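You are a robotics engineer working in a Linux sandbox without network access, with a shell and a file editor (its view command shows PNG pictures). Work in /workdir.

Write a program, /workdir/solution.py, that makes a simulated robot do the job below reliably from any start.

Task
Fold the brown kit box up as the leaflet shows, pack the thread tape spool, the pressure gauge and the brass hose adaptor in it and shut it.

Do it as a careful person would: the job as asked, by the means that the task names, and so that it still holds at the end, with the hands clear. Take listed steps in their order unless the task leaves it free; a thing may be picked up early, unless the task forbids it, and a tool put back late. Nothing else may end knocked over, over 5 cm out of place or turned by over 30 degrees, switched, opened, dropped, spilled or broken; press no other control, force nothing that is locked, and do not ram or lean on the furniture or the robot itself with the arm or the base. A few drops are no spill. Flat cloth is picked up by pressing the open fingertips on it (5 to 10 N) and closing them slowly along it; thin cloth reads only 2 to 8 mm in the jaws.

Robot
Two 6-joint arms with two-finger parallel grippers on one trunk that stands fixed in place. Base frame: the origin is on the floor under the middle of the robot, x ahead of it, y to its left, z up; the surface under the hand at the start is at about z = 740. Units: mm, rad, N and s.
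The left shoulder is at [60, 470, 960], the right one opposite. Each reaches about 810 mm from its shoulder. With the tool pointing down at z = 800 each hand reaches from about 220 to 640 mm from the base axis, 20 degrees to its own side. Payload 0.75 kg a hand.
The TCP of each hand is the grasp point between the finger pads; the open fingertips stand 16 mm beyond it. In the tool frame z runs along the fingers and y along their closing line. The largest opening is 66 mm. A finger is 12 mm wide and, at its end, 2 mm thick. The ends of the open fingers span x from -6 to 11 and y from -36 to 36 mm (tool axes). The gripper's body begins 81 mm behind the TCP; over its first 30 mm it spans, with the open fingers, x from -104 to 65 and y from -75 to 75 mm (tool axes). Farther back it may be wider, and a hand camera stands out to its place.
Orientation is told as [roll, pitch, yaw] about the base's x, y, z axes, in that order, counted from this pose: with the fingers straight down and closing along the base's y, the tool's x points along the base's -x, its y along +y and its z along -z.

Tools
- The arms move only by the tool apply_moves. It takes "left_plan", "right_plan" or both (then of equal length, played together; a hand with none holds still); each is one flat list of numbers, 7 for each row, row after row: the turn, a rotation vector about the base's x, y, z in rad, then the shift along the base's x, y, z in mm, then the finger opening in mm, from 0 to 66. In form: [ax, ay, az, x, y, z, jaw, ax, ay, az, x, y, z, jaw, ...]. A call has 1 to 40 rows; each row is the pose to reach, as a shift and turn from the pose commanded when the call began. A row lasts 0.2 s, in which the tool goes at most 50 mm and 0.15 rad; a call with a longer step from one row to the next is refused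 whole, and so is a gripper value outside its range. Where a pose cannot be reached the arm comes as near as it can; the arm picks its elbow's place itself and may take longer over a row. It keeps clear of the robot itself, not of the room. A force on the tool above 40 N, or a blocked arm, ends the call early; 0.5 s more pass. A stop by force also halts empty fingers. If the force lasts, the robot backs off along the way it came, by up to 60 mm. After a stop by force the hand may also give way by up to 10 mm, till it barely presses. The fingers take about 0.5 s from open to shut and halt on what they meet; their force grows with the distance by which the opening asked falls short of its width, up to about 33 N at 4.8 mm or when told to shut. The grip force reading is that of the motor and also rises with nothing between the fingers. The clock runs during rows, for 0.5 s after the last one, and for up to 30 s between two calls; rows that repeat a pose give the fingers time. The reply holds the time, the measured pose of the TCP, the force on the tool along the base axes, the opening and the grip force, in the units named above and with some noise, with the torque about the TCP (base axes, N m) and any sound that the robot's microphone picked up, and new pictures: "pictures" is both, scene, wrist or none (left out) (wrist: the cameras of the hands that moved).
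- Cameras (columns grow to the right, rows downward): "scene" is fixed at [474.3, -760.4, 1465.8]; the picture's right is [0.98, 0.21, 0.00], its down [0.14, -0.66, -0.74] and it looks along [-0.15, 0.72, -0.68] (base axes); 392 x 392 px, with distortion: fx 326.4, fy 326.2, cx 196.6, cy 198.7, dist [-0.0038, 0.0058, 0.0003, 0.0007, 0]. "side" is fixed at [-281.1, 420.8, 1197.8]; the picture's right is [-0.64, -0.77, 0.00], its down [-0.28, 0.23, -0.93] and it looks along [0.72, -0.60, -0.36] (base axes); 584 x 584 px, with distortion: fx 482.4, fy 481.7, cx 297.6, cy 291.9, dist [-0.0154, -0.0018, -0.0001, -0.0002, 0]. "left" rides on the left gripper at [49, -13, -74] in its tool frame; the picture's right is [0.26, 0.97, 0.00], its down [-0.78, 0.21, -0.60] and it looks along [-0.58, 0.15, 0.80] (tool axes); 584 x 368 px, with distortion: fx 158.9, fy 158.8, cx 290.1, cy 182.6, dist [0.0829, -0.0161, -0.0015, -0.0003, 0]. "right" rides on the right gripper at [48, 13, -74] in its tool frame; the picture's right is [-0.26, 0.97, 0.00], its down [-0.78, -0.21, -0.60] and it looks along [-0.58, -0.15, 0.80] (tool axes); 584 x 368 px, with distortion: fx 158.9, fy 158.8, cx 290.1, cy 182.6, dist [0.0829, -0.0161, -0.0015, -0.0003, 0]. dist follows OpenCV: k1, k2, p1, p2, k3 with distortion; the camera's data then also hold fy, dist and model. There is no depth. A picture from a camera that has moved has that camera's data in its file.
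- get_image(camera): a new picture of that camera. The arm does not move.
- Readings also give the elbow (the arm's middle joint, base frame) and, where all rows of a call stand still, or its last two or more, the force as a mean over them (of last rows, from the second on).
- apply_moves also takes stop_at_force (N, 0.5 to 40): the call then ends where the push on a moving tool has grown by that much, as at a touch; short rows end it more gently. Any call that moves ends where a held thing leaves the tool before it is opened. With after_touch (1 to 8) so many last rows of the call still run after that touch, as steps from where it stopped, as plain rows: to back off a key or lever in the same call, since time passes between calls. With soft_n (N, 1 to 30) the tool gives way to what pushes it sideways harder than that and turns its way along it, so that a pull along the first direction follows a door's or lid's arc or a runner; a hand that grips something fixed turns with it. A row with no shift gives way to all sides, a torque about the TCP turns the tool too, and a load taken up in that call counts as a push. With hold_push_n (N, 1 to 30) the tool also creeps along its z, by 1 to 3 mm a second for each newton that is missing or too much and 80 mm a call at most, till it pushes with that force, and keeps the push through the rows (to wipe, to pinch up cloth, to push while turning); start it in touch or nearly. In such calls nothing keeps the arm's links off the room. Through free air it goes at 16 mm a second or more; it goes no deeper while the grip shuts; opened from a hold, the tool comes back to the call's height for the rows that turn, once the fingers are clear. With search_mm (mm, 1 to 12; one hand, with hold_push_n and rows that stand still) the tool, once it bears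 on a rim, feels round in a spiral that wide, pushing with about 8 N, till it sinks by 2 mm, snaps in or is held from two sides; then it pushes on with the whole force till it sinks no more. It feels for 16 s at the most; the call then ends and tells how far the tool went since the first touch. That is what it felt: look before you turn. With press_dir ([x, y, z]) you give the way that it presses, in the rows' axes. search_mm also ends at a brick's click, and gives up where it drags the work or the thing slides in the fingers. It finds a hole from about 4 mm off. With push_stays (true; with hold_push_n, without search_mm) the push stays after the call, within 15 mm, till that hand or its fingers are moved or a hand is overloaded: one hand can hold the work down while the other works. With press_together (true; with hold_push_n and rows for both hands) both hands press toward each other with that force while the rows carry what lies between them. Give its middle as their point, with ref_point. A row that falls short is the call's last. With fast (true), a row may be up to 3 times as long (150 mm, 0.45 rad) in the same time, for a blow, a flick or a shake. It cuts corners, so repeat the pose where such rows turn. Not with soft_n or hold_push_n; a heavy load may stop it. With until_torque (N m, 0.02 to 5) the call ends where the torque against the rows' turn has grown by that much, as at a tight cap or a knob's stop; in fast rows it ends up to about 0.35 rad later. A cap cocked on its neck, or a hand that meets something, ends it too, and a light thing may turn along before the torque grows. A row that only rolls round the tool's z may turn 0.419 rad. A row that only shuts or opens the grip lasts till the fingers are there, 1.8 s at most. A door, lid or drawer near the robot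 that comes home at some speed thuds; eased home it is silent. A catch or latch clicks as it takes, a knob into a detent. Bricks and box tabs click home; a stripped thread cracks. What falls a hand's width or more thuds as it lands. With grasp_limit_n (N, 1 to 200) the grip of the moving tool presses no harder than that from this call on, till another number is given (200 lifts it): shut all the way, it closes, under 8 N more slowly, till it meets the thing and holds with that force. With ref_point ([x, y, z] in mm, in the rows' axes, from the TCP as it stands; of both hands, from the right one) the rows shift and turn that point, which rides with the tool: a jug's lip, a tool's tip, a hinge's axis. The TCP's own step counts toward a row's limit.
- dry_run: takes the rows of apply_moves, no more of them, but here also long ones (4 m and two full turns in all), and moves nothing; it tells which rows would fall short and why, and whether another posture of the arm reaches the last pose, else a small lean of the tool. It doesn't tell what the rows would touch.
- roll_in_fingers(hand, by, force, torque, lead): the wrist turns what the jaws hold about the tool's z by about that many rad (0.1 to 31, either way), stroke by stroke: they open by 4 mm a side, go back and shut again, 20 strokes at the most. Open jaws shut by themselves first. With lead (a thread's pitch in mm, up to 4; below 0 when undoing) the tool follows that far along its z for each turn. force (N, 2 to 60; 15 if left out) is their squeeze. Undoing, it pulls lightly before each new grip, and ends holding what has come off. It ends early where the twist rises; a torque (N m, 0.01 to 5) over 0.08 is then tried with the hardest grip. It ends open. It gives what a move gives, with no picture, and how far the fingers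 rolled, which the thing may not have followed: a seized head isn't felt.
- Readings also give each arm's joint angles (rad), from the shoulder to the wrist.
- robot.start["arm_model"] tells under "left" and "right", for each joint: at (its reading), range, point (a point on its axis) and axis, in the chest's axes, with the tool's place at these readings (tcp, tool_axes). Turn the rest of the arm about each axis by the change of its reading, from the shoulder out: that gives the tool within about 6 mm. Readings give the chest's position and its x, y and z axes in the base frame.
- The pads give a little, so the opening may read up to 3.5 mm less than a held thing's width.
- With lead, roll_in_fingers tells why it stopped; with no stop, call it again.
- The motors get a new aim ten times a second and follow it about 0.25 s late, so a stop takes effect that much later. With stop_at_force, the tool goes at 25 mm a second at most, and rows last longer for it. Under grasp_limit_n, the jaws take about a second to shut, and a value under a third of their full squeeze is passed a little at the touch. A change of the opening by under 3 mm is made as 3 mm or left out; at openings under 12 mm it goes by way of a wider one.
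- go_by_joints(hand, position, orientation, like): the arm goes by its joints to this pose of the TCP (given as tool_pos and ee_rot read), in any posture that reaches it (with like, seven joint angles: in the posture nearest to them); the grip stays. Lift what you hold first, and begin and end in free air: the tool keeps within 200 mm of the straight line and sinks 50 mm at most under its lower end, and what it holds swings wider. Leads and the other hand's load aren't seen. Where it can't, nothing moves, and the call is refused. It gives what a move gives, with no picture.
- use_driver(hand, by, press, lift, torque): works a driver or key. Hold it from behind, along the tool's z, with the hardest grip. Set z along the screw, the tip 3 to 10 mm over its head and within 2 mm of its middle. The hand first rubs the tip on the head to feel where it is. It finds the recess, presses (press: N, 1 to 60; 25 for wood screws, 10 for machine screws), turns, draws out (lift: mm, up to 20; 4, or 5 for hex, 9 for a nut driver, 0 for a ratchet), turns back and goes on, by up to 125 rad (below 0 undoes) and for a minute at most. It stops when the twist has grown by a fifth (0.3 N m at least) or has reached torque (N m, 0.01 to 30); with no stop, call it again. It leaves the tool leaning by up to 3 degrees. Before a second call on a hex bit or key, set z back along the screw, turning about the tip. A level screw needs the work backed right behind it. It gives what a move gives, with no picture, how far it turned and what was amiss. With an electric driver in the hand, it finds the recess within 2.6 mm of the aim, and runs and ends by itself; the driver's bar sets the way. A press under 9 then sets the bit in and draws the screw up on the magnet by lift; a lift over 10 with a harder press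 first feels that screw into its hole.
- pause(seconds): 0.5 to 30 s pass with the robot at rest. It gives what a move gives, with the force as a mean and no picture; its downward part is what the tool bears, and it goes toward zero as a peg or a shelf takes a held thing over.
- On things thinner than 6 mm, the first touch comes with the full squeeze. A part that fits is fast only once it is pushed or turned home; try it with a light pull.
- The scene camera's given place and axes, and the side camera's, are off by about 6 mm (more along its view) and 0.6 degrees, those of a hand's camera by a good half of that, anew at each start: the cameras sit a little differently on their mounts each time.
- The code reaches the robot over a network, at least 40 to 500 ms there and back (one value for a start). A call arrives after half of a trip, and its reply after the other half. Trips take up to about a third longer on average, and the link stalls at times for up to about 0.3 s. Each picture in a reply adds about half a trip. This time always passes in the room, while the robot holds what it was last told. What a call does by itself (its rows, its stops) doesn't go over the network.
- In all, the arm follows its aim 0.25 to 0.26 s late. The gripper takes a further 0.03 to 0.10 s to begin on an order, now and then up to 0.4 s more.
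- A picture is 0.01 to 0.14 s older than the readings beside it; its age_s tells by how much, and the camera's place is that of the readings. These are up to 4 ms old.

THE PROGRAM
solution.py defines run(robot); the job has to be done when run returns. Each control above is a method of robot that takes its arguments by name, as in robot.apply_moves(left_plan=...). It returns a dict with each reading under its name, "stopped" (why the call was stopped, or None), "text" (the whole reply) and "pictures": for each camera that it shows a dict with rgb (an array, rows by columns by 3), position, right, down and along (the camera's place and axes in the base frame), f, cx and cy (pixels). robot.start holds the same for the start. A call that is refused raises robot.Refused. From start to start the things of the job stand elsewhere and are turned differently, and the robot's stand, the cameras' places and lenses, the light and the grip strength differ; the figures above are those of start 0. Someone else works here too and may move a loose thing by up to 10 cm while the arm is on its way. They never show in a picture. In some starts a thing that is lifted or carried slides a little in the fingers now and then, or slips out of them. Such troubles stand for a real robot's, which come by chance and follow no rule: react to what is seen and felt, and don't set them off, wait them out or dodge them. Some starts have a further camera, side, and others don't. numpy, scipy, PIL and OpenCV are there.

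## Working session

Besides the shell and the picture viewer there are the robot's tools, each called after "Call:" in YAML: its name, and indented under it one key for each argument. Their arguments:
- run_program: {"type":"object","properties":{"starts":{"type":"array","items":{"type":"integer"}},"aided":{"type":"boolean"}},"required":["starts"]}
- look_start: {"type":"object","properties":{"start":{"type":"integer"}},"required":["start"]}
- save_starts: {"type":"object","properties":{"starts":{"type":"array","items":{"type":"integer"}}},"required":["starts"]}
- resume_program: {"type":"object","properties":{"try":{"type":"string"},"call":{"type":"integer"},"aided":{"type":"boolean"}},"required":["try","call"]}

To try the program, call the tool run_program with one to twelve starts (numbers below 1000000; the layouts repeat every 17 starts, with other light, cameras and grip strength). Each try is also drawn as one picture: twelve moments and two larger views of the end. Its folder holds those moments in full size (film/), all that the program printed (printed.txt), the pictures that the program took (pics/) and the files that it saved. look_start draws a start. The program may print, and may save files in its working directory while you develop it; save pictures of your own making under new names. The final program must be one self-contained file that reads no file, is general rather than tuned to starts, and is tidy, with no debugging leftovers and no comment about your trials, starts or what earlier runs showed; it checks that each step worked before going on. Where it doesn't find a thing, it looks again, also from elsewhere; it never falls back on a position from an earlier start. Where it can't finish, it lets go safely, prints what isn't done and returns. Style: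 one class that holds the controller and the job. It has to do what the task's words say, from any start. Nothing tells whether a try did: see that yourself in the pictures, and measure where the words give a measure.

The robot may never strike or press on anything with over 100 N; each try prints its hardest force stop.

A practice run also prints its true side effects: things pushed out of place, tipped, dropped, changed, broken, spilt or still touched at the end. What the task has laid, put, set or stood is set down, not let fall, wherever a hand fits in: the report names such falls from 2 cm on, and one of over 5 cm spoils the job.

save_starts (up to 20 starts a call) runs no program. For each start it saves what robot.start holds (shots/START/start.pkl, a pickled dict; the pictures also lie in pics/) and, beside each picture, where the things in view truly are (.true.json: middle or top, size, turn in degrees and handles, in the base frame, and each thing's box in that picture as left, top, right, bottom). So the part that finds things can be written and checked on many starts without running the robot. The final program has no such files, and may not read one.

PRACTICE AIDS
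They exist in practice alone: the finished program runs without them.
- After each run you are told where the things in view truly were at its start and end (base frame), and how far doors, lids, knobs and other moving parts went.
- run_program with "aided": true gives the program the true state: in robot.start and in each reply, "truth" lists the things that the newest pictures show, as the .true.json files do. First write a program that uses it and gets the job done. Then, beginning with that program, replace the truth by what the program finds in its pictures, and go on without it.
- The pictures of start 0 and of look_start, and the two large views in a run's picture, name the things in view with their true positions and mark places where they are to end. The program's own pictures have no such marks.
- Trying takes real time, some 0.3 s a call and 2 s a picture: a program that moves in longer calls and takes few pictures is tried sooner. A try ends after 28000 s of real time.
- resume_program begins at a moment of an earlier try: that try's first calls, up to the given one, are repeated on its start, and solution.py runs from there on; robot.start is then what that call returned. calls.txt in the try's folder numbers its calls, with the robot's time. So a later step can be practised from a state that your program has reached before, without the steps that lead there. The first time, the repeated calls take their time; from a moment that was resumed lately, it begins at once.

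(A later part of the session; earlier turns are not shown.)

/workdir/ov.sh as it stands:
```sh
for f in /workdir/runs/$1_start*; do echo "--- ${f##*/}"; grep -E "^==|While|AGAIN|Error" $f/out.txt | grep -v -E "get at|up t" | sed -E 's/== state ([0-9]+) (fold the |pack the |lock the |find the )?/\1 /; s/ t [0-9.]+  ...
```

```bash
cd /workdir && cat part_job.py
```

```text
    # ---- small steps ----------------------------------------------------------------------

    def spot(self, name, point, folds=None):
        """A point of the flat blank as it lies in the room, with its panel's outward way and face normal."""
        axes, origin = self.frames(folds)[name][:2]
        return origin + axes @ np.r_[point, 0], axes @ np.r_[PANELS[name][2], 0], axes[:, 2]

    def at(self, x, y, z):
        axes, origin = self.box()
        return origin + axes @ [x, y, z]

    @staticmethod
    def finger_skin(axes, jaw=0.0, sides=(1, -1)):
        """Points on the edges of the fingers' last 40 mm, from the middle of the fingertips."""
        ring = np.linspace(FINGER_END, np.roll(FINGER_END, -1, 0), 4)[:-1].reshape(-1, 3)
        edges = FINGER_END + (FINGER_UP - FINGER_END) * np.linspace(0, 4 / 3, 21)[:, None, None]
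        one = np.r_[ring, edges.reshape(-1, 3)] + Y * jaw / 2
        return np.concatenate([one * [1, side, 1] for side in sides]) @ np.swapaxes(axes, -1, -2)

    def behind(self, name, point, folds, skin, side=1):
        """Where the end of a finger with this skin goes to touch a panel near a point, from under or (-1) over it."""
        axes, origin = self.frames(folds)[name][:2]
        corners = np.array(PANELS[name][3], float)
        normals = unit((np.roll(corners, -1, 0) - corners)[:, ::-1] * [1, -1])
        local = skin @ axes
        over = ((local[:, :2] + point) @ normals.T < (corners * normals).sum(1) + 1).all(1)
        return origin + axes @ np.r_[point, -side * (HALF + (side * local[over, 2]).max(initial=0))]

    def count(self, name):
        """Count a try at something; gives the number of earlier ones."""
        self.tries[name] += 1
        return self.tries[name] - 1

    def park(self, hand):
        self.let_go(hand)
        if np.linalg.norm(self.pose(hand)[1] - self.parking(hand)[1]) > 30:
            self.travel(hand, *self.parking(hand), self.jaw[hand])

    def let_go(self, hand):
        if hand == self.holder:
            self.holder = None
            tip = self.pose(hand)[1]
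            self.move(hand, [(None, tip + 3 * Z, None, np.zeros(3))], free=False, rest=0)
            self.move(hand, [(None, tip + 65 * Z)])
            self.loosen(2, .01)

    def go(self, hand, axes, tip, jaw, zone=np.zeros((0, 4))):
        """Travel to a pose, with the other hand out of a zone and out of the way if it is idle; gives a shot from there."""
        other = OTHER[hand]
        if other != self.holder:
            centres, radii = self.balls(hand, axes, tip, jaw)
            body = self.body(other)
            if self.gap(body[:, :3], body[:, 3], np.r_[zone, np.c_[centres, radii]]) < 25 or self.route(hand, axes, tip, jaw) is None:
                self.park(other)
        self.travel(hand, axes, tip, jaw, pictures='wrist')
        return self.shot(hand, self.reading)

    def approach(self, hand, axes, tip, jaw, *zone):
        self.watch_box([self.go(hand, axes, tip, jaw, *zone)])

    def look_at(self, keys, known, ranges=(210, 290), sight=-Z, hands=HANDS):
        """A shot of some points by the hand that has the best view; known lists the postures used, and grows."""
        best = np.inf, None
        for hand in hands:
            ways = self.viewpoints(hand, keys, ranges, sight, [q for h, q in known if h == hand])
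            cost, index = self.choose(hand, ways, self.scenery(), (), best[0])
            if index is not None:
                best = cost, hand, ways.axes[index, 0], ways.tips[index, 0]
        if best[1] is None:
            raise RuntimeError('no hand gets a view')
        shot = self.go(*best[1:], 0, balls_at(np.linspace(keys.mean(0), best[3], 5), 30))
        known.append((best[1], self.aim[best[1]]))
        return shot

    def watch_box(self, shots):
        """Fit the box to some shots; where they deny it, look for it further off."""
        state, doubt, place = self.state.copy(), self.doubt.copy(), self.place()
        self.fit(shots)
        borne, denied = self.evidence(shots)
        self.note('watch', borne, denied, self.place() - place)
        if borne > 30 and denied < .3 * borne:
            return
        self.state, self.doubt = state, doubt
        shots = shots + [self.shot(camera) for camera in self.fixed]
        _, staying = self.find_box(shots, place, (0, 0, 0), (14, 14, .08))
        there, agreement = self.find_box(shots, place, (130, 130, .65), (14, 14, .08))
        self.note('search', staying, agreement, there - place)
        if agreement > max(.3, staying * 1.15 + .05):
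            self.believe(there)
        self.fit(shots)
        if np.linalg.norm((self.place() - place) * [1, 1, 150]) > 25:
            raise RuntimeError('the box has moved')
        borne, denied = self.evidence(shots)
        if denied > 2 * borne + 30:
            raise RuntimeError('the box is not to be seen')

    def inspect(self, name, angles, along=(), sight=None):
        """Let go of the box, look at a panel and measure its crease; gives the angle."""
        self.let_go(self.holder or 'left')
        known = []
        for _ in range(3):
            points, _, _, owner = self.rim(self.frames(), 14)
            _, out, face = self.spot(name, (0, 0), {name: 90})
            shot = self.look_at(points[np.isin(np.array(NAMES)[owner], (name, PANELS[name][0], *along))], known,
                                sight=unit(-out - (.45 if 'wing' in name else .1) * face) if sight is None else sight)
            self.loosen(4, .03)
            self.watch_box([shot])
            if self.measure([shot], name, angles, along):
                break
        else:
            if np.subtract(*self.evidence([shot], names=(name, *along))) < 1:
                raise RuntimeError(f'the {name} cannot be made out')
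        self.probe(shot['camera'], 'inspected ' + name, False)
        return self.folds()[name]

    def stands(self, name):
        """Whether a side, an ear, a wing or the flap is seen to stand as it should."""
        if name not in OVERFOLDS:
            return self.inspect(name, np.arange(-45, 130, 5.0)) > 72
        ears = [ear for ear in HINGES if PANELS[ear][0] == name]
        angle = self.inspect(name, np.arange(0, 130, 5.0), ears)
        for ear in ears:
            self.expect(ear, np.interp(angle, (83, 96), (0, -46)), 7)
        return angle > OVERFOLDS[name].least

    def hold(self, hand, axes, tip, force, push=np.zeros(3), *zone):
        """Press the card down with the shut fingers, coming in against a push so that the joints' friction resists it."""
        skin, start = self.finger_skin(axes), self.box()
        low, spot = skin[skin[:, 2].argmin()], ((tip - start[1]) @ start[0])[:2]
        self.approach(hand, axes, self.at(*spot, 65) - low, 0, *zone)
        touch = self.at(*spot, HALF) - low
        self.move(hand, [(None, touch + 10 * Z + 5 * unit(push))])
        self.holder = hand
        self.move(hand, [(None, touch), (None, touch, None, -force * Z)], 5, free=False)
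        self.loosen(3, .015)

    def station(self, work, helper, hands, enough):
        """The cost of a step, where to move the box for it, the room needed, and the team for where the box now is."""
        cost, hand, *indices = self.plan_team(work, helper, hands)
        zone = self.zone(zip((hand, OTHER[hand]), (work, helper), indices)) if hand else np.zeros((0, 4))
        cost += self.awkward(self.place()[None])[0] + .7 * sum(map(self.bother, self.in_the_way(zone)))
        self.note('team', cost, hand, indices)
        better = self.better_place(work, helper, hands, cost - .3) if cost > enough else None
        return (*(better if better and better[1] else (cost, [], zone)), hand, indices)

    def team_up(self, work, helper, hands=HANDS, enough=2.5):
        """Get the box to where two hands can follow two tracks well, and the parts out of their way.

        Gives the working hand, the two tracks as they then lie, and the way chosen from each.
        """
        for _ in range(6):
            start = self.place()
            cost, goals, zone, hand, indices = self.station(work, helper, hands, enough)
            if not np.isfinite(cost):
                break
            if not (goals or self.in_the_way(zone)):
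                return hand, work, helper, *indices
            self.clear(zone)
            for goal in goals:
                self.shift_box(goal)
            enough = max(enough, cost)
            work, helper = (ways and carried(ways, start, self.place()) for ways in (work, helper))
        raise RuntimeError('a part of the box is out of reach')

    def hold_for(self, work, spots, force, enough=3):
        """Team up for a track while the other hand holds the card down; gives the hand, its way and that way's axes."""
        hand, work, helper, index, other = self.team_up(work, self.holding(spots, work.push), HANDS, enough)
        self.hold(OTHER[hand], helper.axes[other, 0], helper.tips[other, 0], force, work.push)
        return hand, index, work.axes[index, 0]

    def shift_box(self, goal):
        """Slide the box to a place, held by a side or, while it is flat, under the fingertips."""
        start = self.place()
        _, hand, ways, index = self.plan_shift(self.handles(), start, goal)
        if hand is None:
            raise RuntimeError('the box is out of reach')
        zone = self.zone([(hand, ways, index)])
        self.note('shift', hand, start, goal)
        if not ways.jaw:
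            self.hold(hand, ways.axes[index, 0], ways.tips[index, 0], 8, np.zeros(3), zone)
            return self.drag(hand, goal)
        self.approach(hand, ways.axes[index, 1], ways.tips[index, 1], ways.jaw, zone)
        path = carried(ways, start, np.linspace(self.place(), goal, 7))
        stops = list(zip(path.axes[:, index, 0], path.tips[:, index, 0]))
        self.move(hand, stops[:1], 12)
        self.move(hand, [(None, None, 10), (None, None, 0), (), ()] + stops[1:], 12, free=False)
        self.state[SLOT['box']] = goal
        self.loosen(5, .05)
        self.move(hand, [(None, None, ways.jaw), (), (), (None, stops[-1][1] + 55 * Z)], 12, pictures='wrist')
        self.watch_box([self.shot(hand, self.reading)])

    def drag(self, hand, goal):
        for _ in range(4):
            shift = (goal - self.place()) * [1, 1, 0]
            if np.linalg.norm(shift) < 8:
                break
            tip = self.pose(hand)[1] * [1, 1, 0] + self.pose(hand, self.aim[hand])[1] * Z
            shift *= min(1, 120 / np.linalg.norm(shift))
            if not np.isfinite(self.effort(hand, track(self.pose(hand)[0][None], [tip + shift], 0, 0))[0]):
                break
            self.move(hand, [(None, tip, None, unit(shift) * 3 - 8 * Z), (None, tip + shift), (None, None, None, -8 * Z)],
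                      12, free=False, pictures='wrist')
            shots = [self.shot(hand, self.reading)] + [self.shot(camera) for camera in self.fixed]
            self.believe(self.find_box(shots, self.place() + (self.pose(hand)[1] - tip) * [.85, .85, 0], (40, 40, .2), (10, 10, .05))[0])
            self.fit(shots)
            self.probe(hand, 'dragged', False)
        self.let_go(hand)

    # ---- the parts ------------------------------------------------------------------------

    def spot_part(self, name, shots, middle, span):
        """Look for a part within a span of a middle; gives whether it was found."""
        place, _ = self.find_part(name, shots, middle, span, 6)
        place, agreement = self.find_part(name, shots, place, (8, 8), 2)
        self.note('part', name, place, agreement / len(shots), self.true_part(name))
        if agreement > .55:
            if np.isnan(place[2]) and np.hypot(*(place - self.parts.get(name, place))[:2]) < 10:
                place[2] = self.parts.get(name, place)[2]
            self.parts[name] = place
        return agreement > .55

    def seek_part(self, name):
        """Find a part anew: with the fixed cameras, then from above where it was, then all over the table."""
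        places = [self.parts[name][:2]] if name in self.parts else []
        if any(self.spot_part(name, [self.shot(camera)], np.array([450, 0]), (280, 600)) for camera in self.fixed):
            return
        known = []
        for place in places + [self.place()[:2], (400, -250), (560, -100), (560, 150), (350, -450), (350, 350), (300, 0)]:
            shot = self.look_at(placed(ring(80, 0), np.r_[place, 0]), known, (290, 380))
            if self.spot_part(name, [shot], np.array(place), (250, 250)):
                return
        raise RuntimeError(f'the {name} is not to be seen')

    def pick(self, name, yaws, leans, hands):
        """Take hold of a part, looking at it again from above and from close by."""
        for _ in range(5):
            place = np.nan_to_num(self.parts[name])
            ways = self.for_fingers(self.grasps(name, place, yaws, leans), self.scenery([name]))
            _, hand, index = self.choose_hand(ways, self.scenery(PARTS), hands)
            if hand is None:
                raise RuntimeError(f'the {name} is out of reach')
            shot = self.go(hand, ways.axes[index, 1], ways.tips[index, 1], 66, self.swept(hand, ways, index))
            if not self.spot_part(name, [shot], place, (130, 130)):
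                self.seek_part(name)
                continue
            change = (self.parts[name] - place) * [1, 1, name == 'gauge']
            if not (np.hypot(*change[:2]) < 25 and abs(wrap(change[2])) < .35):
                continue
            ways, place = carried(ways, place, place + change), self.parts[name]
            self.move(hand, [(ways.axes[index, 0], ways.tips[index, 0] + 32 * Z, ways.jaw)], 15, pictures='wrist')
            if self.spot_part(name, [self.shot(hand, self.reading)], place, (10, 10)):
                break
        else:
            raise RuntimeError(f'the {name} does not stay in view')
        tip = ways.tips[index, 0] + np.r_[(self.parts[name] - place)[:2], 0]
        self.move(hand, [(None, tip + 28 * Z), (None, tip)], 8)
        self.move(hand, [(None, None, 0)], free=False, rest=4)
        self.probe(hand, 'gripped', False)
        if not self.grips(hand, name):
            raise RuntimeError(f'the {name} is not in the jaws')
        self.carrier = hand

    def grips(self, hand, name):
        return -5 < self.reading[hand + '_opening'] - PARTS[name][2] < 8

    def put(self, name, hand, axes, tip):
        """Carry a part to a pose, as low as what stands between allows, set it down and let go of it."""
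        scenery = self.scenery([name])
        scenery = scenery[scenery[:, 2] < TABLE + 75]
        for tries_left in (2, 1, 0):
            tools, tips = self.pose(hand, np.linspace(self.aim[hand], self.joints_for(hand, axes, tip), 25))
            for _ in range(12):
                tight = self.gap(*hand_balls(tools[2:-2], tips[2:-2], 66), balls_at(self.obstacles, 10)) < 25
                tips[2:-2] += 10 * tight[:, None] * unit((self.shoulder[hand] - tips[2:-2]) * [1, 1, 0])
< truncated lines 275-718 >
...24, 25, 8) for roll in (0, 180)]
        return (self.box()[0] @ np.array([leaning(toward, lean, roll) @ about(1, np.radians(aside)) for aside, roll in options]),
                np.array([(aside / 18) ** 2 for aside, _ in options]))

    @staticmethod
    def lid_chain(total):
        """How the creases of back wall and lid share a turn."""
        lid = max(total - 90, min(total * .28, 12))
        return {'back': total - lid, 'lid': lid}

    def flap_poses(self, axes, totals):
        """The tool's axes and fingertips as they pinch the flap while the lid is turned up by some angles."""
        return [(self.tilt(total) @ axes, self.spot('flap', (0, 265), self.lid_chain(total))[0]) for total in totals]

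    def raise_lid(self):
        """Pinch the flap and turn the lid up by it, so far that it springs back to stand clear of the table."""
        first, last = self.folds()['back'] + self.folds()['lid'], 60 + 6 * self.count('lid')
        axes, dislike = self.lid_stances(-90, 90 - self.folds()['flap'])
        tools, tips = zip(*self.flap_poses(axes, (first, first, 30, last)))
        tips = np.array(tips) + np.eye(4)[0, :, None] * 50 * self.spot('flap', (0, 0))[1]
        hand, _, axes = self.hold_for(track(np.stack(tools, 1), tips, 28, dislike), BASE_SPOTS, 14)
        tip = self.flap_poses(axes, [first])[0][1]
        self.approach(hand, axes, tip - 50 * axes[:, 2], 28)
        poses = self.flap_poses(self.tilt(-first) @ axes, np.r_[np.linspace(first, last, 15), np.linspace(last, last * .42, 5)])
        self.move(hand, poses[:1], 10)
        self.move(hand, [(None, None, 12), (None, None, 0), (), ()], free=False)
        self.probe(hand, 'pinched')
        self.expect('back', 22, 5)
        self.move(hand, poses[:15], 12, free=False, rest=5)
        self.probe(hand, 'lifted')
        tool, tip = poses[-1]
        self.move(hand, poses[15:] + [(None, None, 40), (), (), (None, tip - 45 * tool[:, 2])], 12)
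        return self.lid_is_raised()

    def lid_is_raised(self):
        self.expect('lid', 1, 3)
        return self.inspect('back', np.arange(0, 49, 3.0), LID, unit(self.box()[0] @ [0, -.5, -1])) > 15

    def shut_lid(self):
        """Swing the back wall and the lid up, tuck the flap in behind the inner wall and press the lid home."""
        (rear, dislike), (fore, _) = self.lid_stances(-90, 42), self.lid_stances(90, 50)
        rear = track(rear, [self.at(0, y, z) for y, z in ((280, 30), (90, 150), (48, 55), (46, 32))], 30, dislike)
        fore = track(fore, [self.at(0, y, z) for y, z in ((-66, 53), (-108, 125), (-27, 59))], 8, dislike)
        hand, rear, fore, index, other = self.team_up(rear._replace(takes=LID), fore)
        front, axes = OTHER[hand], rear.axes[index, 0]
        self.approach(front, fore.axes[other, 0], self.at(0, -84, 85), 8)
        self.move(front, [(None, self.at(0, -68, 62))])
        self.holder = front
        self.move(front, [(None, self.at(0, -65.5, 51)), (None, None, None, -14 * Z)], 4, free=False)
        self.bring_lid(hand, axes)
        self.holder = None
        self.move(front, [(None, self.at(0, -68, 55), None, np.zeros(3)), (None, self.at(0, -105, 65), 0)], 12, rest=0)
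        self.tuck_flap(hand, front, axes)
        return self.lid_is_shut()

    def lid_is_shut(self):
        """Whether the lid is seen to lie flat on the box and to hide the spool; else it is taken to stand as it looks."""
        flap = min(self.folds()['flap'], 58)
        states = [{'back': back, 'lid': lid, 'flap': 86 if lid > 85 else flap} for back, lid in (
            (88, 93), (88, 82), (88, 70), (88, 56), (88, 42), (54, 54), (51, 42), (50, 28), (50, 12), (36, 3), (24, 1), (13, 1))]
        known, scores = [], np.zeros(len(states))
        for hand in HANDS:
            self.park(hand)
        for sight in ((0, .5, -1), (-.7, .3, -1), (.7, .3, -1)):
            shot = self.look_at(np.array([self.at(*corner) for corner in grid((-80, 80), (-70, 120), (0, 80))]), known,
                                (260, 330), unit(self.box()[0] @ sight))
            self.loosen(4, .03)
            top = project(self.view(shot), placed(grid(range(-72, 73, 3), range(-52, 53, 3), [52]), self.place()))
            scores[:2] -= 1e3 * (colours(sample(shot['image'], top[None]))['red'].mean() > .01)
            state, doubt, fits = self.state.copy(), self.doubt.copy(), []
            for i, folds in enumerate(states):
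                self.state, self.doubt = state.copy(), doubt.copy()
                for name, angle in folds.items():
                    self.expect(name, angle, 2)
                self.fit([shot], (10, 5, 2.5))
                borne, denied = self.evidence([shot])
                scores[i] += borne - 2 * denied
                fits.append((self.state, self.doubt))
            self.state, self.doubt = fits[scores.argmax()]
            self.note('lid', scores, [self.true_folds().get(k) for k in ('back', 'lid', 'flap')])
            self.watch_box([shot])
            if len(known) > 1 and abs(scores[0] - scores[1:].max()) > 6:
                break
        return scores.argmax() == 0

    def bring_lid(self, hand, axes):
        """Get behind the raised lid and push it on until the open fingers cradle it half shut."""
        first, stops = int(np.clip(self.folds()['back'] + self.folds()['lid'] - 8, 9, 100)), []
        for total in (*range(first, 105, 10), 110):
            face = self.spot('lid', (0, 228), self.lid_chain(total))[2]
            y = np.interp(total, (10, 40, 80, 110), (234, 224, 215, 175))
            stops.append((axes, self.behind('lid', (0, y), self.lid_chain(total), self.finger_skin(axes)), None,
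                          face * 280 / (y - 117.7 + 51 * (total < 95))))
        away = self.box()[0] @ [0, 1, .1]
        self.approach(hand, axes, stops[0][1] + 55 * away, 0)
        for name, angle in (('back', 50), ('lid', 12)):
            self.expect(name, max(angle, self.folds()[name]), 6)
        self.move(hand, [(None, stops[0][1])] + stops, 12, free=False)
        self.probe(hand, 'up')
        self.move(hand, [(axes, self.cradle(axes, 90, lid, jaw), jaw, self.spot('lid', (0, 0), {'back': 90, 'lid': lid})[2] * force)
                         for lid, jaw, force in ((28, 20, 5), (38, 45, 6), (48, 57, 6), (58, 57, 6))]
                  + [(None, None, None, -6 * Z)], 10, free=False)
        self.probe(hand, 'cradle')
        if (self.pose(hand)[1] - self.pose(hand, self.aim[hand])[1])[2] > 6:
            raise RuntimeError('the lid is blocked')
        for name, angle in (('back', 90), ('lid', 59), ('flap', self.folds()['flap'])):
            self.expect(name, angle, 3)

    def tuck_flap(self, hand, front, axes):
        """With one hand on the lid, bend the flap in with the other and lower both until it is behind the inner wall."""
        def on_flap(back, lid, flap, off):
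            point, _, face = self.spot('flap', (0, 267.6), {'back': back, 'lid': lid, 'flap': flap})
            return point - face * (HALF + 1 + off), face

        self.move(front, [(None, self.at(0, -110, 125))], 12, pictures='wrist')
        self.loosen(2, .01)
        shots = [self.shot(front, self.reading)]
        self.fit(shots)
        self.probe(front, 'over flap', False)
        way, tool = self.box()[0][:, 1], self.pose(front, self.aim[front])[0]
        start = [self.folds()[name] for name in ('back', 'lid', 'flap')]
        self.move(front, [(None, on_flap(*start, 14)[0])], 12)
        rows = {hand: [], front: []}
        course = np.array([(*start, 0, 5), (88, 61, 80, 4, 5), (88, 65, 108, 9, 5), (88, 78, 104, 9, 8)])
        for back, lid, flap, push, press in np.concatenate([np.linspace(a, b, 7)[1:] for a, b in zip(course, course[1:])]):
            tip, face = on_flap(back, lid, flap, 0)
            rows[front].append((self.joints_for(front, tool, tip), 0, face * push))
            rows[hand].append((self.joints_for(hand, axes, self.cradle(axes, back, lid, 57)), 57, -press * Z - .6 * push * (face @ way) * way))
        self.play(rows, free=False, rest=2)
        self.probe(front, 'in')
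        tip = self.pose(front)[1]
        self.play({front: self.rows_along(front, [(None, tip - way * 5, None, np.zeros(3)), (None, tip - way * 50 + Z * 12)], 5),
                   hand: [(self.aim[hand], 57, -8 * Z)]}, free=False)
        self.probe(front, 'out')
        self.move(hand, [(axes, self.cradle(axes, 89, 84, 57), 57, -11 * Z)], 4, free=False, pictures='wrist')
        self.probe(hand, '84')
        self.move(front, [(None, self.at(0, -80, 90)), (None, self.at(0, -45, 85))], 12)
        self.move(front, [(None, self.at(0, -42, 66), None, -2 * Z), (None, self.at(0, -42, 53), None, -4 * Z)], 3, free=False, rest=2)
        self.probe(front, 'home')
        self.move(hand, [(None, None, None, np.zeros(3)), (None, self.at(0, 75, 110)), (None, self.at(0, 135, 140))], 10, free=False)
        self.move(front, [(None, None, None, np.zeros(3)), (None, self.at(0, -60, 115))], 10)
        self.loosen(6, .04)

    # ---- the job --------------------------------------------------------------------------

    def survey(self):
        """Find the leaflet, the blank, the table's edges and the parts, and calibrate the arms on the blank."""
        self.calibrate_mounts()
        shots = [self.shot(camera, self.robot.start) for camera in self.fixed]
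        self.find_leaflet(shots)
        for hand in HANDS:
            self.park(hand)
        shots += [self.shot(camera) for camera in self.fixed]
        place, agreement = self.find_box(shots, [420, 100, 0], (180, 340, np.pi), (20, 20, np.pi / 24))
        for spot in ((400, 150), (400, -150)):
            if agreement < .4:
                shots.append(self.look_at(placed(ring(150, 0), (*spot, 0)), [], (380, 450)))
                place, agreement = self.find_box(shots, [420, 100, 0], (180, 340, np.pi), (20, 20, np.pi / 24))
        if agreement < .4:
            raise RuntimeError('the blank is not to be seen')
        self.believe(place)
        self.fit(shots[-len(self.fixed):])
        self.find_leaflet(shots)
        known = []
        for hand in HANDS:
            for _ in range(3):
                shots.append(self.look_at(self.footprint(self.place()), known, (230, 330, 450), hands=[hand]))
                self.fit(shots[-1:], (30, 18, 10, 5, 2.5, 2))
                self.note('tour', hand, self.evidence(shots[-1:]), self.place())
            self.park(hand)
        self.find_table(shots)
        for name in PARTS:
            self.seek_part(name)

    def withdraw(self):
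        """Set down what is being carried, let go of the card, back both hands off and park them."""
        carrier, self.carrier, self.holder = self.carrier, None, None
        self.play({hand: self.rows_along(hand, [(*self.pose(hand), None, np.zeros(3))], 10) for hand in HANDS}, free=False)
        if carrier and self.reading[carrier + '_opening'] > 15:
            tip = self.pose(carrier)[1]
            for height in np.arange(tip[2] - 8, TABLE + 4, -8):
                self.move(carrier, [(None, np.r_[tip[:2], height])], free=False)
                if self.pose(carrier)[1][2] > height + 7:
                    break
        for hand in HANDS:
            axes, tip = self.pose(hand)
            if tip[2] < TABLE + 120:
                back = tip - axes[:, 2] * 35
                self.move(hand, [(axes, tip + 2 * Z, min(66, self.reading[hand + '_opening'] + 14)), (), (), (None, (tip + back) / 2, 66),
                                 (), (None, back), (None, back + 55 * Z + 20 * unit(tip - self.pose(OTHER[hand])[1]))],
                          10, grasp_limit_n=200)
        for hand in HANDS:
            self.park(hand)

    def recover(self):
        """Get the hands clear and find the box and the parts again."""
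        self.withdraw()
        shots = [self.shot(camera) for camera in self.fixed]
        place, agreement = self.find_box(shots, self.place(), (130, 130, .65), (14, 14, .08))
        if agreement < .5 * len(shots):
            place, agreement = max((place, agreement), self.find_box(shots, [420, 50, 0], (200, 400, np.pi), (20, 20, np.pi / 24)),
                                   key=lambda found: found[1])
        if agreement > .3:
            self.believe(place)
            self.fit(shots)
        self.watch_box([self.look_at(self.footprint(self.place()), [], (290, 380))])
        for name in PARTS:
            if name not in self.packed:
                self.seek_part(name)

    def repeat(self, what, step, check, *details):
        """Do a step until it has worked; after any trouble set things straight and check how far it got."""
        if what in self.done: return  # dev
        trouble = False
        for _ in range(7):
            try:
                if trouble:
                    self.recover()
                if trouble and check and check(*details) or step(*details):
                    self.done.append(what)
                    self.note('DONE', what)
                    self.keep(what)
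                    return
                trouble = False
                self.note('AGAIN', what)
            except (RuntimeError, self.robot.Refused) as error:
                print(f'While trying to {what}: {error}.')
                trouble = True
        raise RuntimeError(f'could not {what}')

    def in_turn(self, names, ways, spots, step):
        """Fold some panels, each time the one that is easiest to get at, and see that the first ones have stayed so."""
        left = list(names)
        left = [name for name in left if f'fold the {name}' not in self.done]  # dev
        name = names[-1]  # dev
        while left:
            name = min(left, key=lambda n: self.plan_team(ways(n), self.holding(spots(n), ways(n).push))[0])
            self.repeat(f'fold the {name}', step, self.stands, name)
            left.remove(name)
        for other in names:
            if other != name:
                self.repeat(f'keep the {other} up', lambda n: self.stands(n) or step(n), None, other)

    def work(self):
        self.repeat('find the things', lambda: self.survey() or True, None)
        for name in PARTS:
            self.repeat(f'get at the {name}', self.fetch, None, name)
        self.in_turn(('side-', 'side+'), self.pushing, lambda name: OVERFOLDS[name].spots, self.overfold)
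        self.in_turn([name for name in HINGES if 'ear' in name], self.turning, lambda name: EAR_SPOTS, self.fold_ear)
        self.repeat('lock the front wall', self.fold_front, self.front_is_locked)
        self.repeat('fold the flap', self.overfold, self.stands, 'flap')
        self.in_turn(('wing-', 'wing+'), self.pushing, lambda name: OVERFOLDS[name].spots, self.overfold)
        self.repeat('raise the lid', self.raise_lid, self.lid_is_raised)
        for name in PARTS:
            self.repeat(f'pack the {name}', self.pack, None, name)
        self.repeat('shut the lid', self.shut_lid, self.lid_is_shut)
        for hand in HANDS:
            self.park(hand)
```

```bash
cd /workdir && sed -n 268,470p part_job.py
```

```text
        scenery = self.scenery([name])
        scenery = scenery[scenery[:, 2] < TABLE + 75]
        for tries_left in (2, 1, 0):
            tools, tips = self.pose(hand, np.linspace(self.aim[hand], self.joints_for(hand, axes, tip), 25))
            for _ in range(12):
                tight = self.gap(*hand_balls(tools[2:-2], tips[2:-2], 66), balls_at(self.obstacles, 10)) < 25
                tips[2:-2] += 10 * tight[:, None] * unit((self.shoulder[hand] - tips[2:-2]) * [1, 1, 0])
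            near = np.linalg.norm(tips[:, None, :2] - scenery[:, :2], axis=2) < 52
            need = np.maximum(np.where(near, scenery[:, 2] + scenery[:, 3], 0).max(1, initial=0), tip[2] - 2) + 12
            tips[:, 2] = (need - np.linalg.norm(tips[:, None, :2] - tips[:, :2], axis=2)).max(1)
            try:
                self.move(hand, list(zip(tools, tips))[:1], 12, free=False, carrying=True, rest=0)
                self.move(hand, list(zip(tools, tips))[1:], 22, free=False, carrying=True)
                self.move(hand, [(axes, tip + 5 * Z)], 10, free=False, carrying=True, rest=0)
                self.move(hand, [(axes, tip), (None, None, None, -3 * Z)], 3, free=False)
                break
            except RuntimeError:
                self.parts[name] = np.r_[self.pose(hand)[1][:2], self.parts[name][2]]
                if not (tries_left and self.grips(hand, name)):
                    raise
        self.probe(hand, 'put', False)
        self.carrier = None
        opening = min(66, self.reading[hand + '_opening'] + 9)
        self.move(hand, [(None, None, opening), (), (), (None, None, None, np.zeros(3)), (None, tip + 25 * Z)], 10, free=False, rest=0)
        self.move(hand, [(None, tip + 75 * Z), (None, None, 66)], rest=2, pictures='wrist')
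        if not self.spot_part(name, [self.shot(hand, self.reading)], tip, (60, 60)):
            self.seek_part(name)

    def plan_aside(self, name, hand, pose, zone, taker):
        """The cost of the best spot outside a zone for a part that a hand holds in a pose, and the pose there.

        The spot is to be easy for the hand that is to take the part next, or else far from the middle of the work.
        """
        start = np.r_[self.parts[name][:2], 0]
        spots = grid(np.arange(260, 730, 20), np.arange(-560, 660, 20), [0])
        spots = spots[(self.inside_table(spots) > 42) & (np.linalg.norm((spots - self.place())[:, :2], axis=1) > 100)]
        bearing = np.arctan2(*(np.r_[spots, [start]] - self.shoulder[hand]).T[1::-1])
        spots[:, 2] = bearing[:-1] - bearing[-1]
        there = carried(track(pose[0][None], [pose[1]], 66, 0), start, spots)
        upright = carried(track(about(2, np.arange(4) * np.pi / 2) @ DOWN, [pose[1]], 66, 0), start, spots)
        ease = {h: np.minimum(self.effort(h, upright).min(1), 5) + np.maximum(
            np.linalg.norm((spots - self.shoulder[h])[:, :2], axis=1) - 540, 0) / 40 + np.maximum(320 - spots[:, 0], 0) / 15 for h in HANDS}
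        points = placed(np.array([[0, 0, 10.]]), spots)
        solid = self.gap(points, 0, np.r_[self.scenery([name]), balls_at(self.footprint(self.place()), 0),
                                          balls_at(self.obstacles * [1, 1, 0] + TABLE * Z, 45)])
        free, middle = self.gap(points, 0, zone), np.linalg.norm(spots[:, :2] - (430, 50), axis=1)
        cost = (self.effort(hand, there)[:, 0] + (np.maximum(85 - solid, 0) / 20) ** 2
                + (2 * ease[taker] if taker else np.minimum(*ease.values()) + np.maximum(430 - middle, 0) / 50)
                + np.where(free < 42, 12 + ease[OTHER[hand]], (np.maximum(90 - free, 0) / 45) ** 2)
                + np.linalg.norm((spots - start)[:, :2], axis=1) / 500 + (np.maximum(90 - self.inside_table(spots), 0) / 45) ** 2)
        ways = track(there.axes[:, 0, 0], there.tips[:, 0], 66, np.where(solid > 45, cost, np.inf))
        cost, index = self.choose(hand, ways, self.scenery(PARTS))
        return cost, index is not None and (ways.axes[index, 0], ways.tips[index, 0])

    def set_aside(self, name, zone, taker=None):
        """Move a part out of a zone, to where it can be taken up again."""
        yaws = np.radians([yaw for yaw in range(0, 360, 15) if name != 'gauge' or 45 <= yaw % 180 <= 135])
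        options = []
        for hand in HANDS:
            for lean in ((-10, 0, 10), (-20, 20), (-30, 30), (-50, -40, 40, 50)):
                ways = self.for_fingers(self.grasps(name, np.nan_to_num(self.parts[name]), yaws, lean), self.scenery([name]))
                cost, index = self.choose(hand, ways, self.scenery(PARTS))
                if index is not None:
                    options.append((cost + self.plan_aside(name, hand, (ways.axes[index, 0], ways.tips[index, 0]), zone, taker)[0], hand, lean))
        cost, hand, leans = min(options, default=(np.inf, None, None))
        self.stuck.add(name)
        if not np.isfinite(cost):
            raise RuntimeError(f'there is no place for the {name}')
        self.pick(name, yaws, leans, [hand])
        self.stuck.remove(name)
        held = self.pose(hand, self.aim[hand])
        pose = self.plan_aside(name, hand, held, zone, taker)[1] or held
        self.note('aside', name, hand, cost, self.parts[name], pose[1])
        self.make_way(hand, *pose)
        self.put(name, hand, *pose)

    def make_way(self, hand, axes, tip):
        """Park the other hand if it is near the way to a pose."""
        centres, radii = self.balls(hand, *self.pose(hand, np.linspace(self.aim[hand], self.joints_for(hand, axes, tip), 9)), 66)
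        if self.gap(centres + 40 * Z, radii, self.body(OTHER[hand])).min() < 60:
            self.park(OTHER[hand])

    def clear(self, zone):
        for _ in range(7):
            crowd = self.in_the_way(zone)
            if not crowd:
                return
            self.set_aside(max(crowd, key=lambda name: np.linalg.norm(self.parts[name][:2] - (430, 100))), zone)
        self.stuck.update(crowd)
        raise RuntimeError('the parts are in the way')

    def fetch(self, name):
        """Bring in a part that no hand can take from straight above, while the flat blank leaves room for that."""
        if self.choose_hand(self.takes(name, np.arange(12) * np.pi / 6), self.scenery(PARTS))[1] is None:
            self.set_aside(name, balls_at(self.footprint(self.place()), 70))
        return True

    def berth(self, name):
        place = BERTHS[name][0]
        return np.r_[self.at(*place[:2], 0)[:2], self.place()[2] + place[2]]

    def lies_well(self, name):
        """Whether a part is in the box, clear of where the wings, the flap and the other parts go."""
        points = (self.part_balls(name)[:, :3] - self.box()[1]) @ self.box()[0]
        others = [np.linalg.norm(self.parts[name][:2] - self.berth(other)[:2]) - PARTS[other][0] - PARTS[name][0]
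                  for other in PARTS if other != name and other not in self.packed]
        return bool((abs(points[:, :2] - (0, 5)) < (63, 47)).all()) and min(others, default=9) > -3

    def takes(self, name, yaws):
        return self.for_fingers(self.grasps(name, np.nan_to_num(self.parts[name]), yaws), self.scenery([name]))

    def choose_packer(self):
        """Rank the hands by how well they get at the parts and into the box, and bring the box to the first."""
        tips = np.array([np.r_[self.berth(name)[:2], TABLE + 7] for name in PARTS])
        ways = track(self.box()[0] @ about(2, np.arange(4) * np.pi / 2) @ DOWN, tips, 60, 0)
        costs = {hand: self.station(ways, None, [hand], 1)[0]
                 + sum(min(self.choose(hand, self.takes(name, np.arange(12) * np.pi / 6), self.scenery(PARTS))[0], 4) for name in PARTS)
                 for hand in HANDS}
        self.packers = sorted(HANDS, key=costs.get)
        self.note('packers', costs)
        self.team_up(ways, None, self.packers[:1], 1.5)

    def pack(self, name):
        """Put a part at its berth in the box; gives whether it lies well."""
        flips = BERTHS[name][1] - BERTHS[name][0][2] + np.array([0, np.pi])
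        yaws = flips[:, None] if name == 'gauge' else [np.radians(range(0, 360, 15))] * 2
        if not self.packers:
            self.choose_packer()
        hand = self.packers[self.count(name) // 2 % 2]
        if np.isnan(self.parts[name][2]):
            self.spot_part(name, [self.look_at(self.part_balls(name)[:, :3], [])], self.parts[name], (100, 100))
        self.team_up(self.grasps(name, self.berth(name), flips), None, [hand], 4)
        for _ in range(4):
            costs = np.array([self.choose(hand, self.takes(name, own), self.scenery(PARTS))[0] for own in yaws])
            cost, index = self.choose(hand, self.grasps(name, self.berth(name), flips)._replace(dislike=costs), self.scenery(PARTS))
            if cost < 8 or index is not None and self.in_box(self.parts[name]):
                break
            self.set_aside(name, balls_at(self.footprint(self.place()), 20), hand)
        if index is None:
            raise RuntimeError(f'the {name} is out of reach')
        self.watch_box([self.look_at(self.footprint(self.place())[:20], [], hands=[hand])])
        self.pick(name, yaws[index], (0,), [hand])
        berths = self.grasps(name, self.berth(name), flips)
        self.make_way(hand, berths.axes[index, 0], berths.tips[index, 0])
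        self.put(name, hand, berths.axes[index, 0], berths.tips[index, 0])
        if self.lies_well(name):
            self.packed.add(name)
        return name in self.packed

    # ---- folding --------------------------------------------------------------------------

    def arc(self, name, point, angles):
        return [self.spot(name, point, {name: a}) for a in angles]

    @staticmethod
    def pad_end(axes, way, jaw=PUSH_JAW):
        """From the middle of the open fingertips to the lower corner of the pad that lies toward a way."""
        corners = (FINGER_END[[0, 3]] + Y * jaw / 2 * np.sign(axes[:, 1] @ way)) @ axes.T
        return corners[corners[:, 2].argmin()]

    def pad_stances(self, way, leans, jaw=PUSH_JAW):
        """Ways to push against a direction with one pad of the open jaws: axes, the pad's end, dislike."""
        toward = np.degrees(np.arctan2(-way[1], -way[0]))
        options = [(lean, aside, roll) for lean in leans for aside in range(-36, 37, 9) for roll in (90, 270)]
        axes = np.array([leaning(toward, lean) @ DOWN @ turn(way * np.radians(aside)) @ leaning(0, 0, toward + roll)
                         for lean, aside, roll in options])
        return (axes, np.array([self.pad_end(a, way, jaw) for a in axes]),
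                np.array([(lean / 30) ** 2 + (aside / 30) ** 2 for lean, aside, _ in options]))

    def steer(self, point, way):
        """What to add to each newton of a push so that it points toward the holding hand."""
        aside, reach = np.cross(Z, way), self.pose(self.holder)[1] - point
        return aside * np.clip(reach @ aside / max(-reach @ way, 1), -.27, .27)

    def lift(self, hand, name, edge, hinge, last, end, pushes):
        """Put the pad on the table beside a flat panel, push at its edge and raise it by friction about a hinge.

        The pushes are those along the panel, at first and at last, and across it. Gives whether the pad kept its hold,
        which shows in the jaws being forced open a little.
        """
        def holds():
            return self.reading[hand + '_opening'] > idle + .25 + pushes[1] / 50

        (start, way, _), idle = self.spot(name, edge, {hinge: 0}), self.reading[hand + '_opening']
        aside, outside = self.steer(start, way), start + way * 7 - Z * HALF - end
        self.move(hand, [(None, outside + 7 * Z)])
        J = self.jacobian(hand, self.aim[hand])[:3]
        pushes = np.minimum(pushes, 68 / np.linalg.norm(J @ (way @ J / STIFF)))
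        self.move(hand, [(None, outside, None, -5 * Z), (None, outside - way * 7),
                         (None, None, None, pushes[0] * (aside - way) - 3.5 * Z)], 4, free=False, rest=2)
        self.probe(hand, 'at edge')
        if holds():
            stops, radius = [], (start - self.frames()[hinge][2]) @ way
            angles = np.degrees(np.cumsum(np.minimum(1.2 + np.arange(40) * .2, 4.4)) / radius)
            for angle in angles[angles < last]:
                point, out, face = self.spot(name, edge, {hinge: angle})
                stops.append((None, point - face * HALF - out * min(4, angle / 7) - end, None,
                              np.interp(angle / last, (.2, .8), pushes[:2]) * (aside - out) + face * pushes[2] * min(1, angle / 10)))
            self.move(hand, stops, 4.5, free=False)
            self.probe(hand, 'lifted')
        held = holds()
        self.move(hand, [(None, self.pose(hand, self.aim[hand])[1] + way * 10 + 6 * Z, None, np.zeros(3)),
                         (None, outside + way * 28 + 45 * Z)], 10, pictures='wrist')
```

```bash
cd /workdir && sh ov.sh 059 | fold -w 250; cat lg.sh
```

```text
--- 059_start1
17 things;37 side-;65 side+;80 fe+;97 be-;115 fe-;133 be+;[175] AGAIN;[196] AGAIN;223 front wall;248 flap;269 wing+;306 wing-;326 raise the lid;!!the adaptor is not in the jaws.;360 adaptor;371 spool;382 gauge;410 shut the lid;

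--- 059_start10
17 things;!!the box has moved.;76 side+;[120] AGAIN;135 side-;151 be+;166 be-;184 fe-;204 fe+;[254] AGAIN;283 front wall;!!the box is not to be seen.;!!the box is not to be seen.;!!the box has moved.;!!the box is not to be seen.;!!the box has moved.;
!!the box has moved.;!!the box is not to be seen.;    raise RuntimeError(f'could not {what}');RuntimeError: could not fold the flap;

--- 059_start11
17 things;62 side+;98 side-;117 fe+;140 be+;155 be-;170 fe-;[210] AGAIN;[240] AGAIN;266 front wall;295 flap;316 wing+;359 wing-;378 raise the lid;!!the adaptor is not in the jaws.;!!the adaptor is not in the jaws.;!!the adaptor is not in the jaws.;!!
the adaptor is not in the jaws.;!!the adaptor is not in the jaws.;!!the adaptor is not in the jaws.;!!the adaptor is not in the jaws.;    raise RuntimeError(f'could not {what}');RuntimeError: could not pack the adaptor;

--- 059_start15
18 things;55 side-;82 side+;101 fe+;117 be+;131 be-;152 fe-;[187] AGAIN;[209] AGAIN;[237] AGAIN;259 front wall;294 flap;[318] AGAIN;339 wing-;377 wing+;397 raise the lid;426 adaptor;!!the box has moved.;455 spool;466 gauge;!!the box has moved.;!!a mo
ve ended early (out of reach, approached as far as the arm can: row 11 (row 11: the arm would meet the robot's body; short by 6.0 mm and 0.14 rad)).;!!a move ended early (out of reach, approached as far as the arm can: row 11 (row 11: the arm would m
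eet the robot's body; short by 5.0 mm and 0.14 rad)).;!!a move ended early (out of reach, approached as far as the arm can: row 11 (row 11: the arm would meet the robot's body; short by 5.0 mm and 0.105 rad)).;!!a move ended early (out of reach, appr
oached as far as the arm can: row 11 (row 11: the arm would meet the robot's body; short by 5.0 mm and 0.14 rad)).;!!a move ended early (out of reach, approached as far as the arm can: row 11 (row 11: the arm would meet the robot's body; short by 4.0
 mm and 0.105 rad)).;!!a move ended early (out of reach, approached as far as the arm can: row 11 (r

--- 059_start4
17 things;78 side+;[113] AGAIN;128 side-;142 be+;157 be-;175 fe-;205 fe+;[247] AGAIN;[270] AGAIN;295 front wall;322 flap;350 wing-;370 wing+;392 raise the lid;409 adaptor;442 spool;!!the box is not to be seen.;!!a part of the box is out of reach.;!!t
he box is not to be seen.;!!a part of the box is out of reach.;!!a part of the box is out of reach.;!!the box has moved.;!!a part of the box is out of reach.;    raise RuntimeError(f'could not {what}');RuntimeError: could not pack the gauge;

--- 059_start5
17 things;37 side+;78 side-;93 fe-;113 be+;134 be-;159 fe+;!!row 10 (left hand): the arm was blocked (hand on something outside);[220] AGAIN;[245] AGAIN;[275] AGAIN;301 front wall;323 flap;349 wing-;!!the wing+ was not under the finger.;409 wing+;427
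 raise the lid;!!the adaptor is not in the jaws.;462 adaptor;!!the box has moved.;484 spool;!!the box has moved.;514 gauge;!!row 9 (left hand):  40 N;!!row 7 (right hand):  43 N;!!the lid is blocked.;!!the lid is blocked.;!!the lid is blocked.;!!the 
lid is blocked.;!!the lid is blocked.;    raise RuntimeError(f'could not {what}');RuntimeError: could not shut the lid;

--- 059_start7
17 things;37 side+;71 side-;86 fe-;106 fe+;120 be-;139 be+;[175] AGAIN;[197] AGAIN;[229] AGAIN;253 front wall;275 flap;313 wing-;353 wing+;372 raise the lid;388 adaptor;!!the box has moved.;!!the box has moved.;!!the box has moved.;!!the box has move
d.;!!the box is not to be seen.;!!the box is not to be seen.;475 spool;!!the box has moved.;500 gauge;[539] AGAIN;[569] AGAIN;[599] AGAIN;[629] AGAIN;[659] AGAIN;[689] AGAIN;[719] AGAIN;    raise RuntimeError(f'could not {what}');RuntimeError: could 
not shut the lid;

--- 059_start8
17 things;46 side+;71 side-;85 be+;100 fe-;115 be-;134 fe+;[179] AGAIN;[201] AGAIN;225 front wall;251 flap;273 wing+;299 wing-;313 raise the lid;!!the adaptor is not in the jaws.;!!the adaptor is not in the jaws.;!!the adaptor is out of reach.;!!the 
adaptor is out of reach.;455 adaptor;466 spool;!!the gauge is out of reach.;!!the gauge is out of reach.;523 gauge;552 shut the lid;

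# lg.sh RUN from to [width]
awk -v a=$2 -v b=$3 '{ if (match($0,/^ *\[[0-9]+\]/)) {s=substr($0,RSTART,RLENGTH); gsub(/[^0-9]/,"",s); n=s+0} if (n>=a && n<=b) print }' /workdir/runs/$1/out.txt | grep -v -E "${5:-\] (watch|tour|DONE)}" | sed -E 's/ box \([^)]*\)//; s/\.0\b//g' | cut -c1-${4:-210}
```

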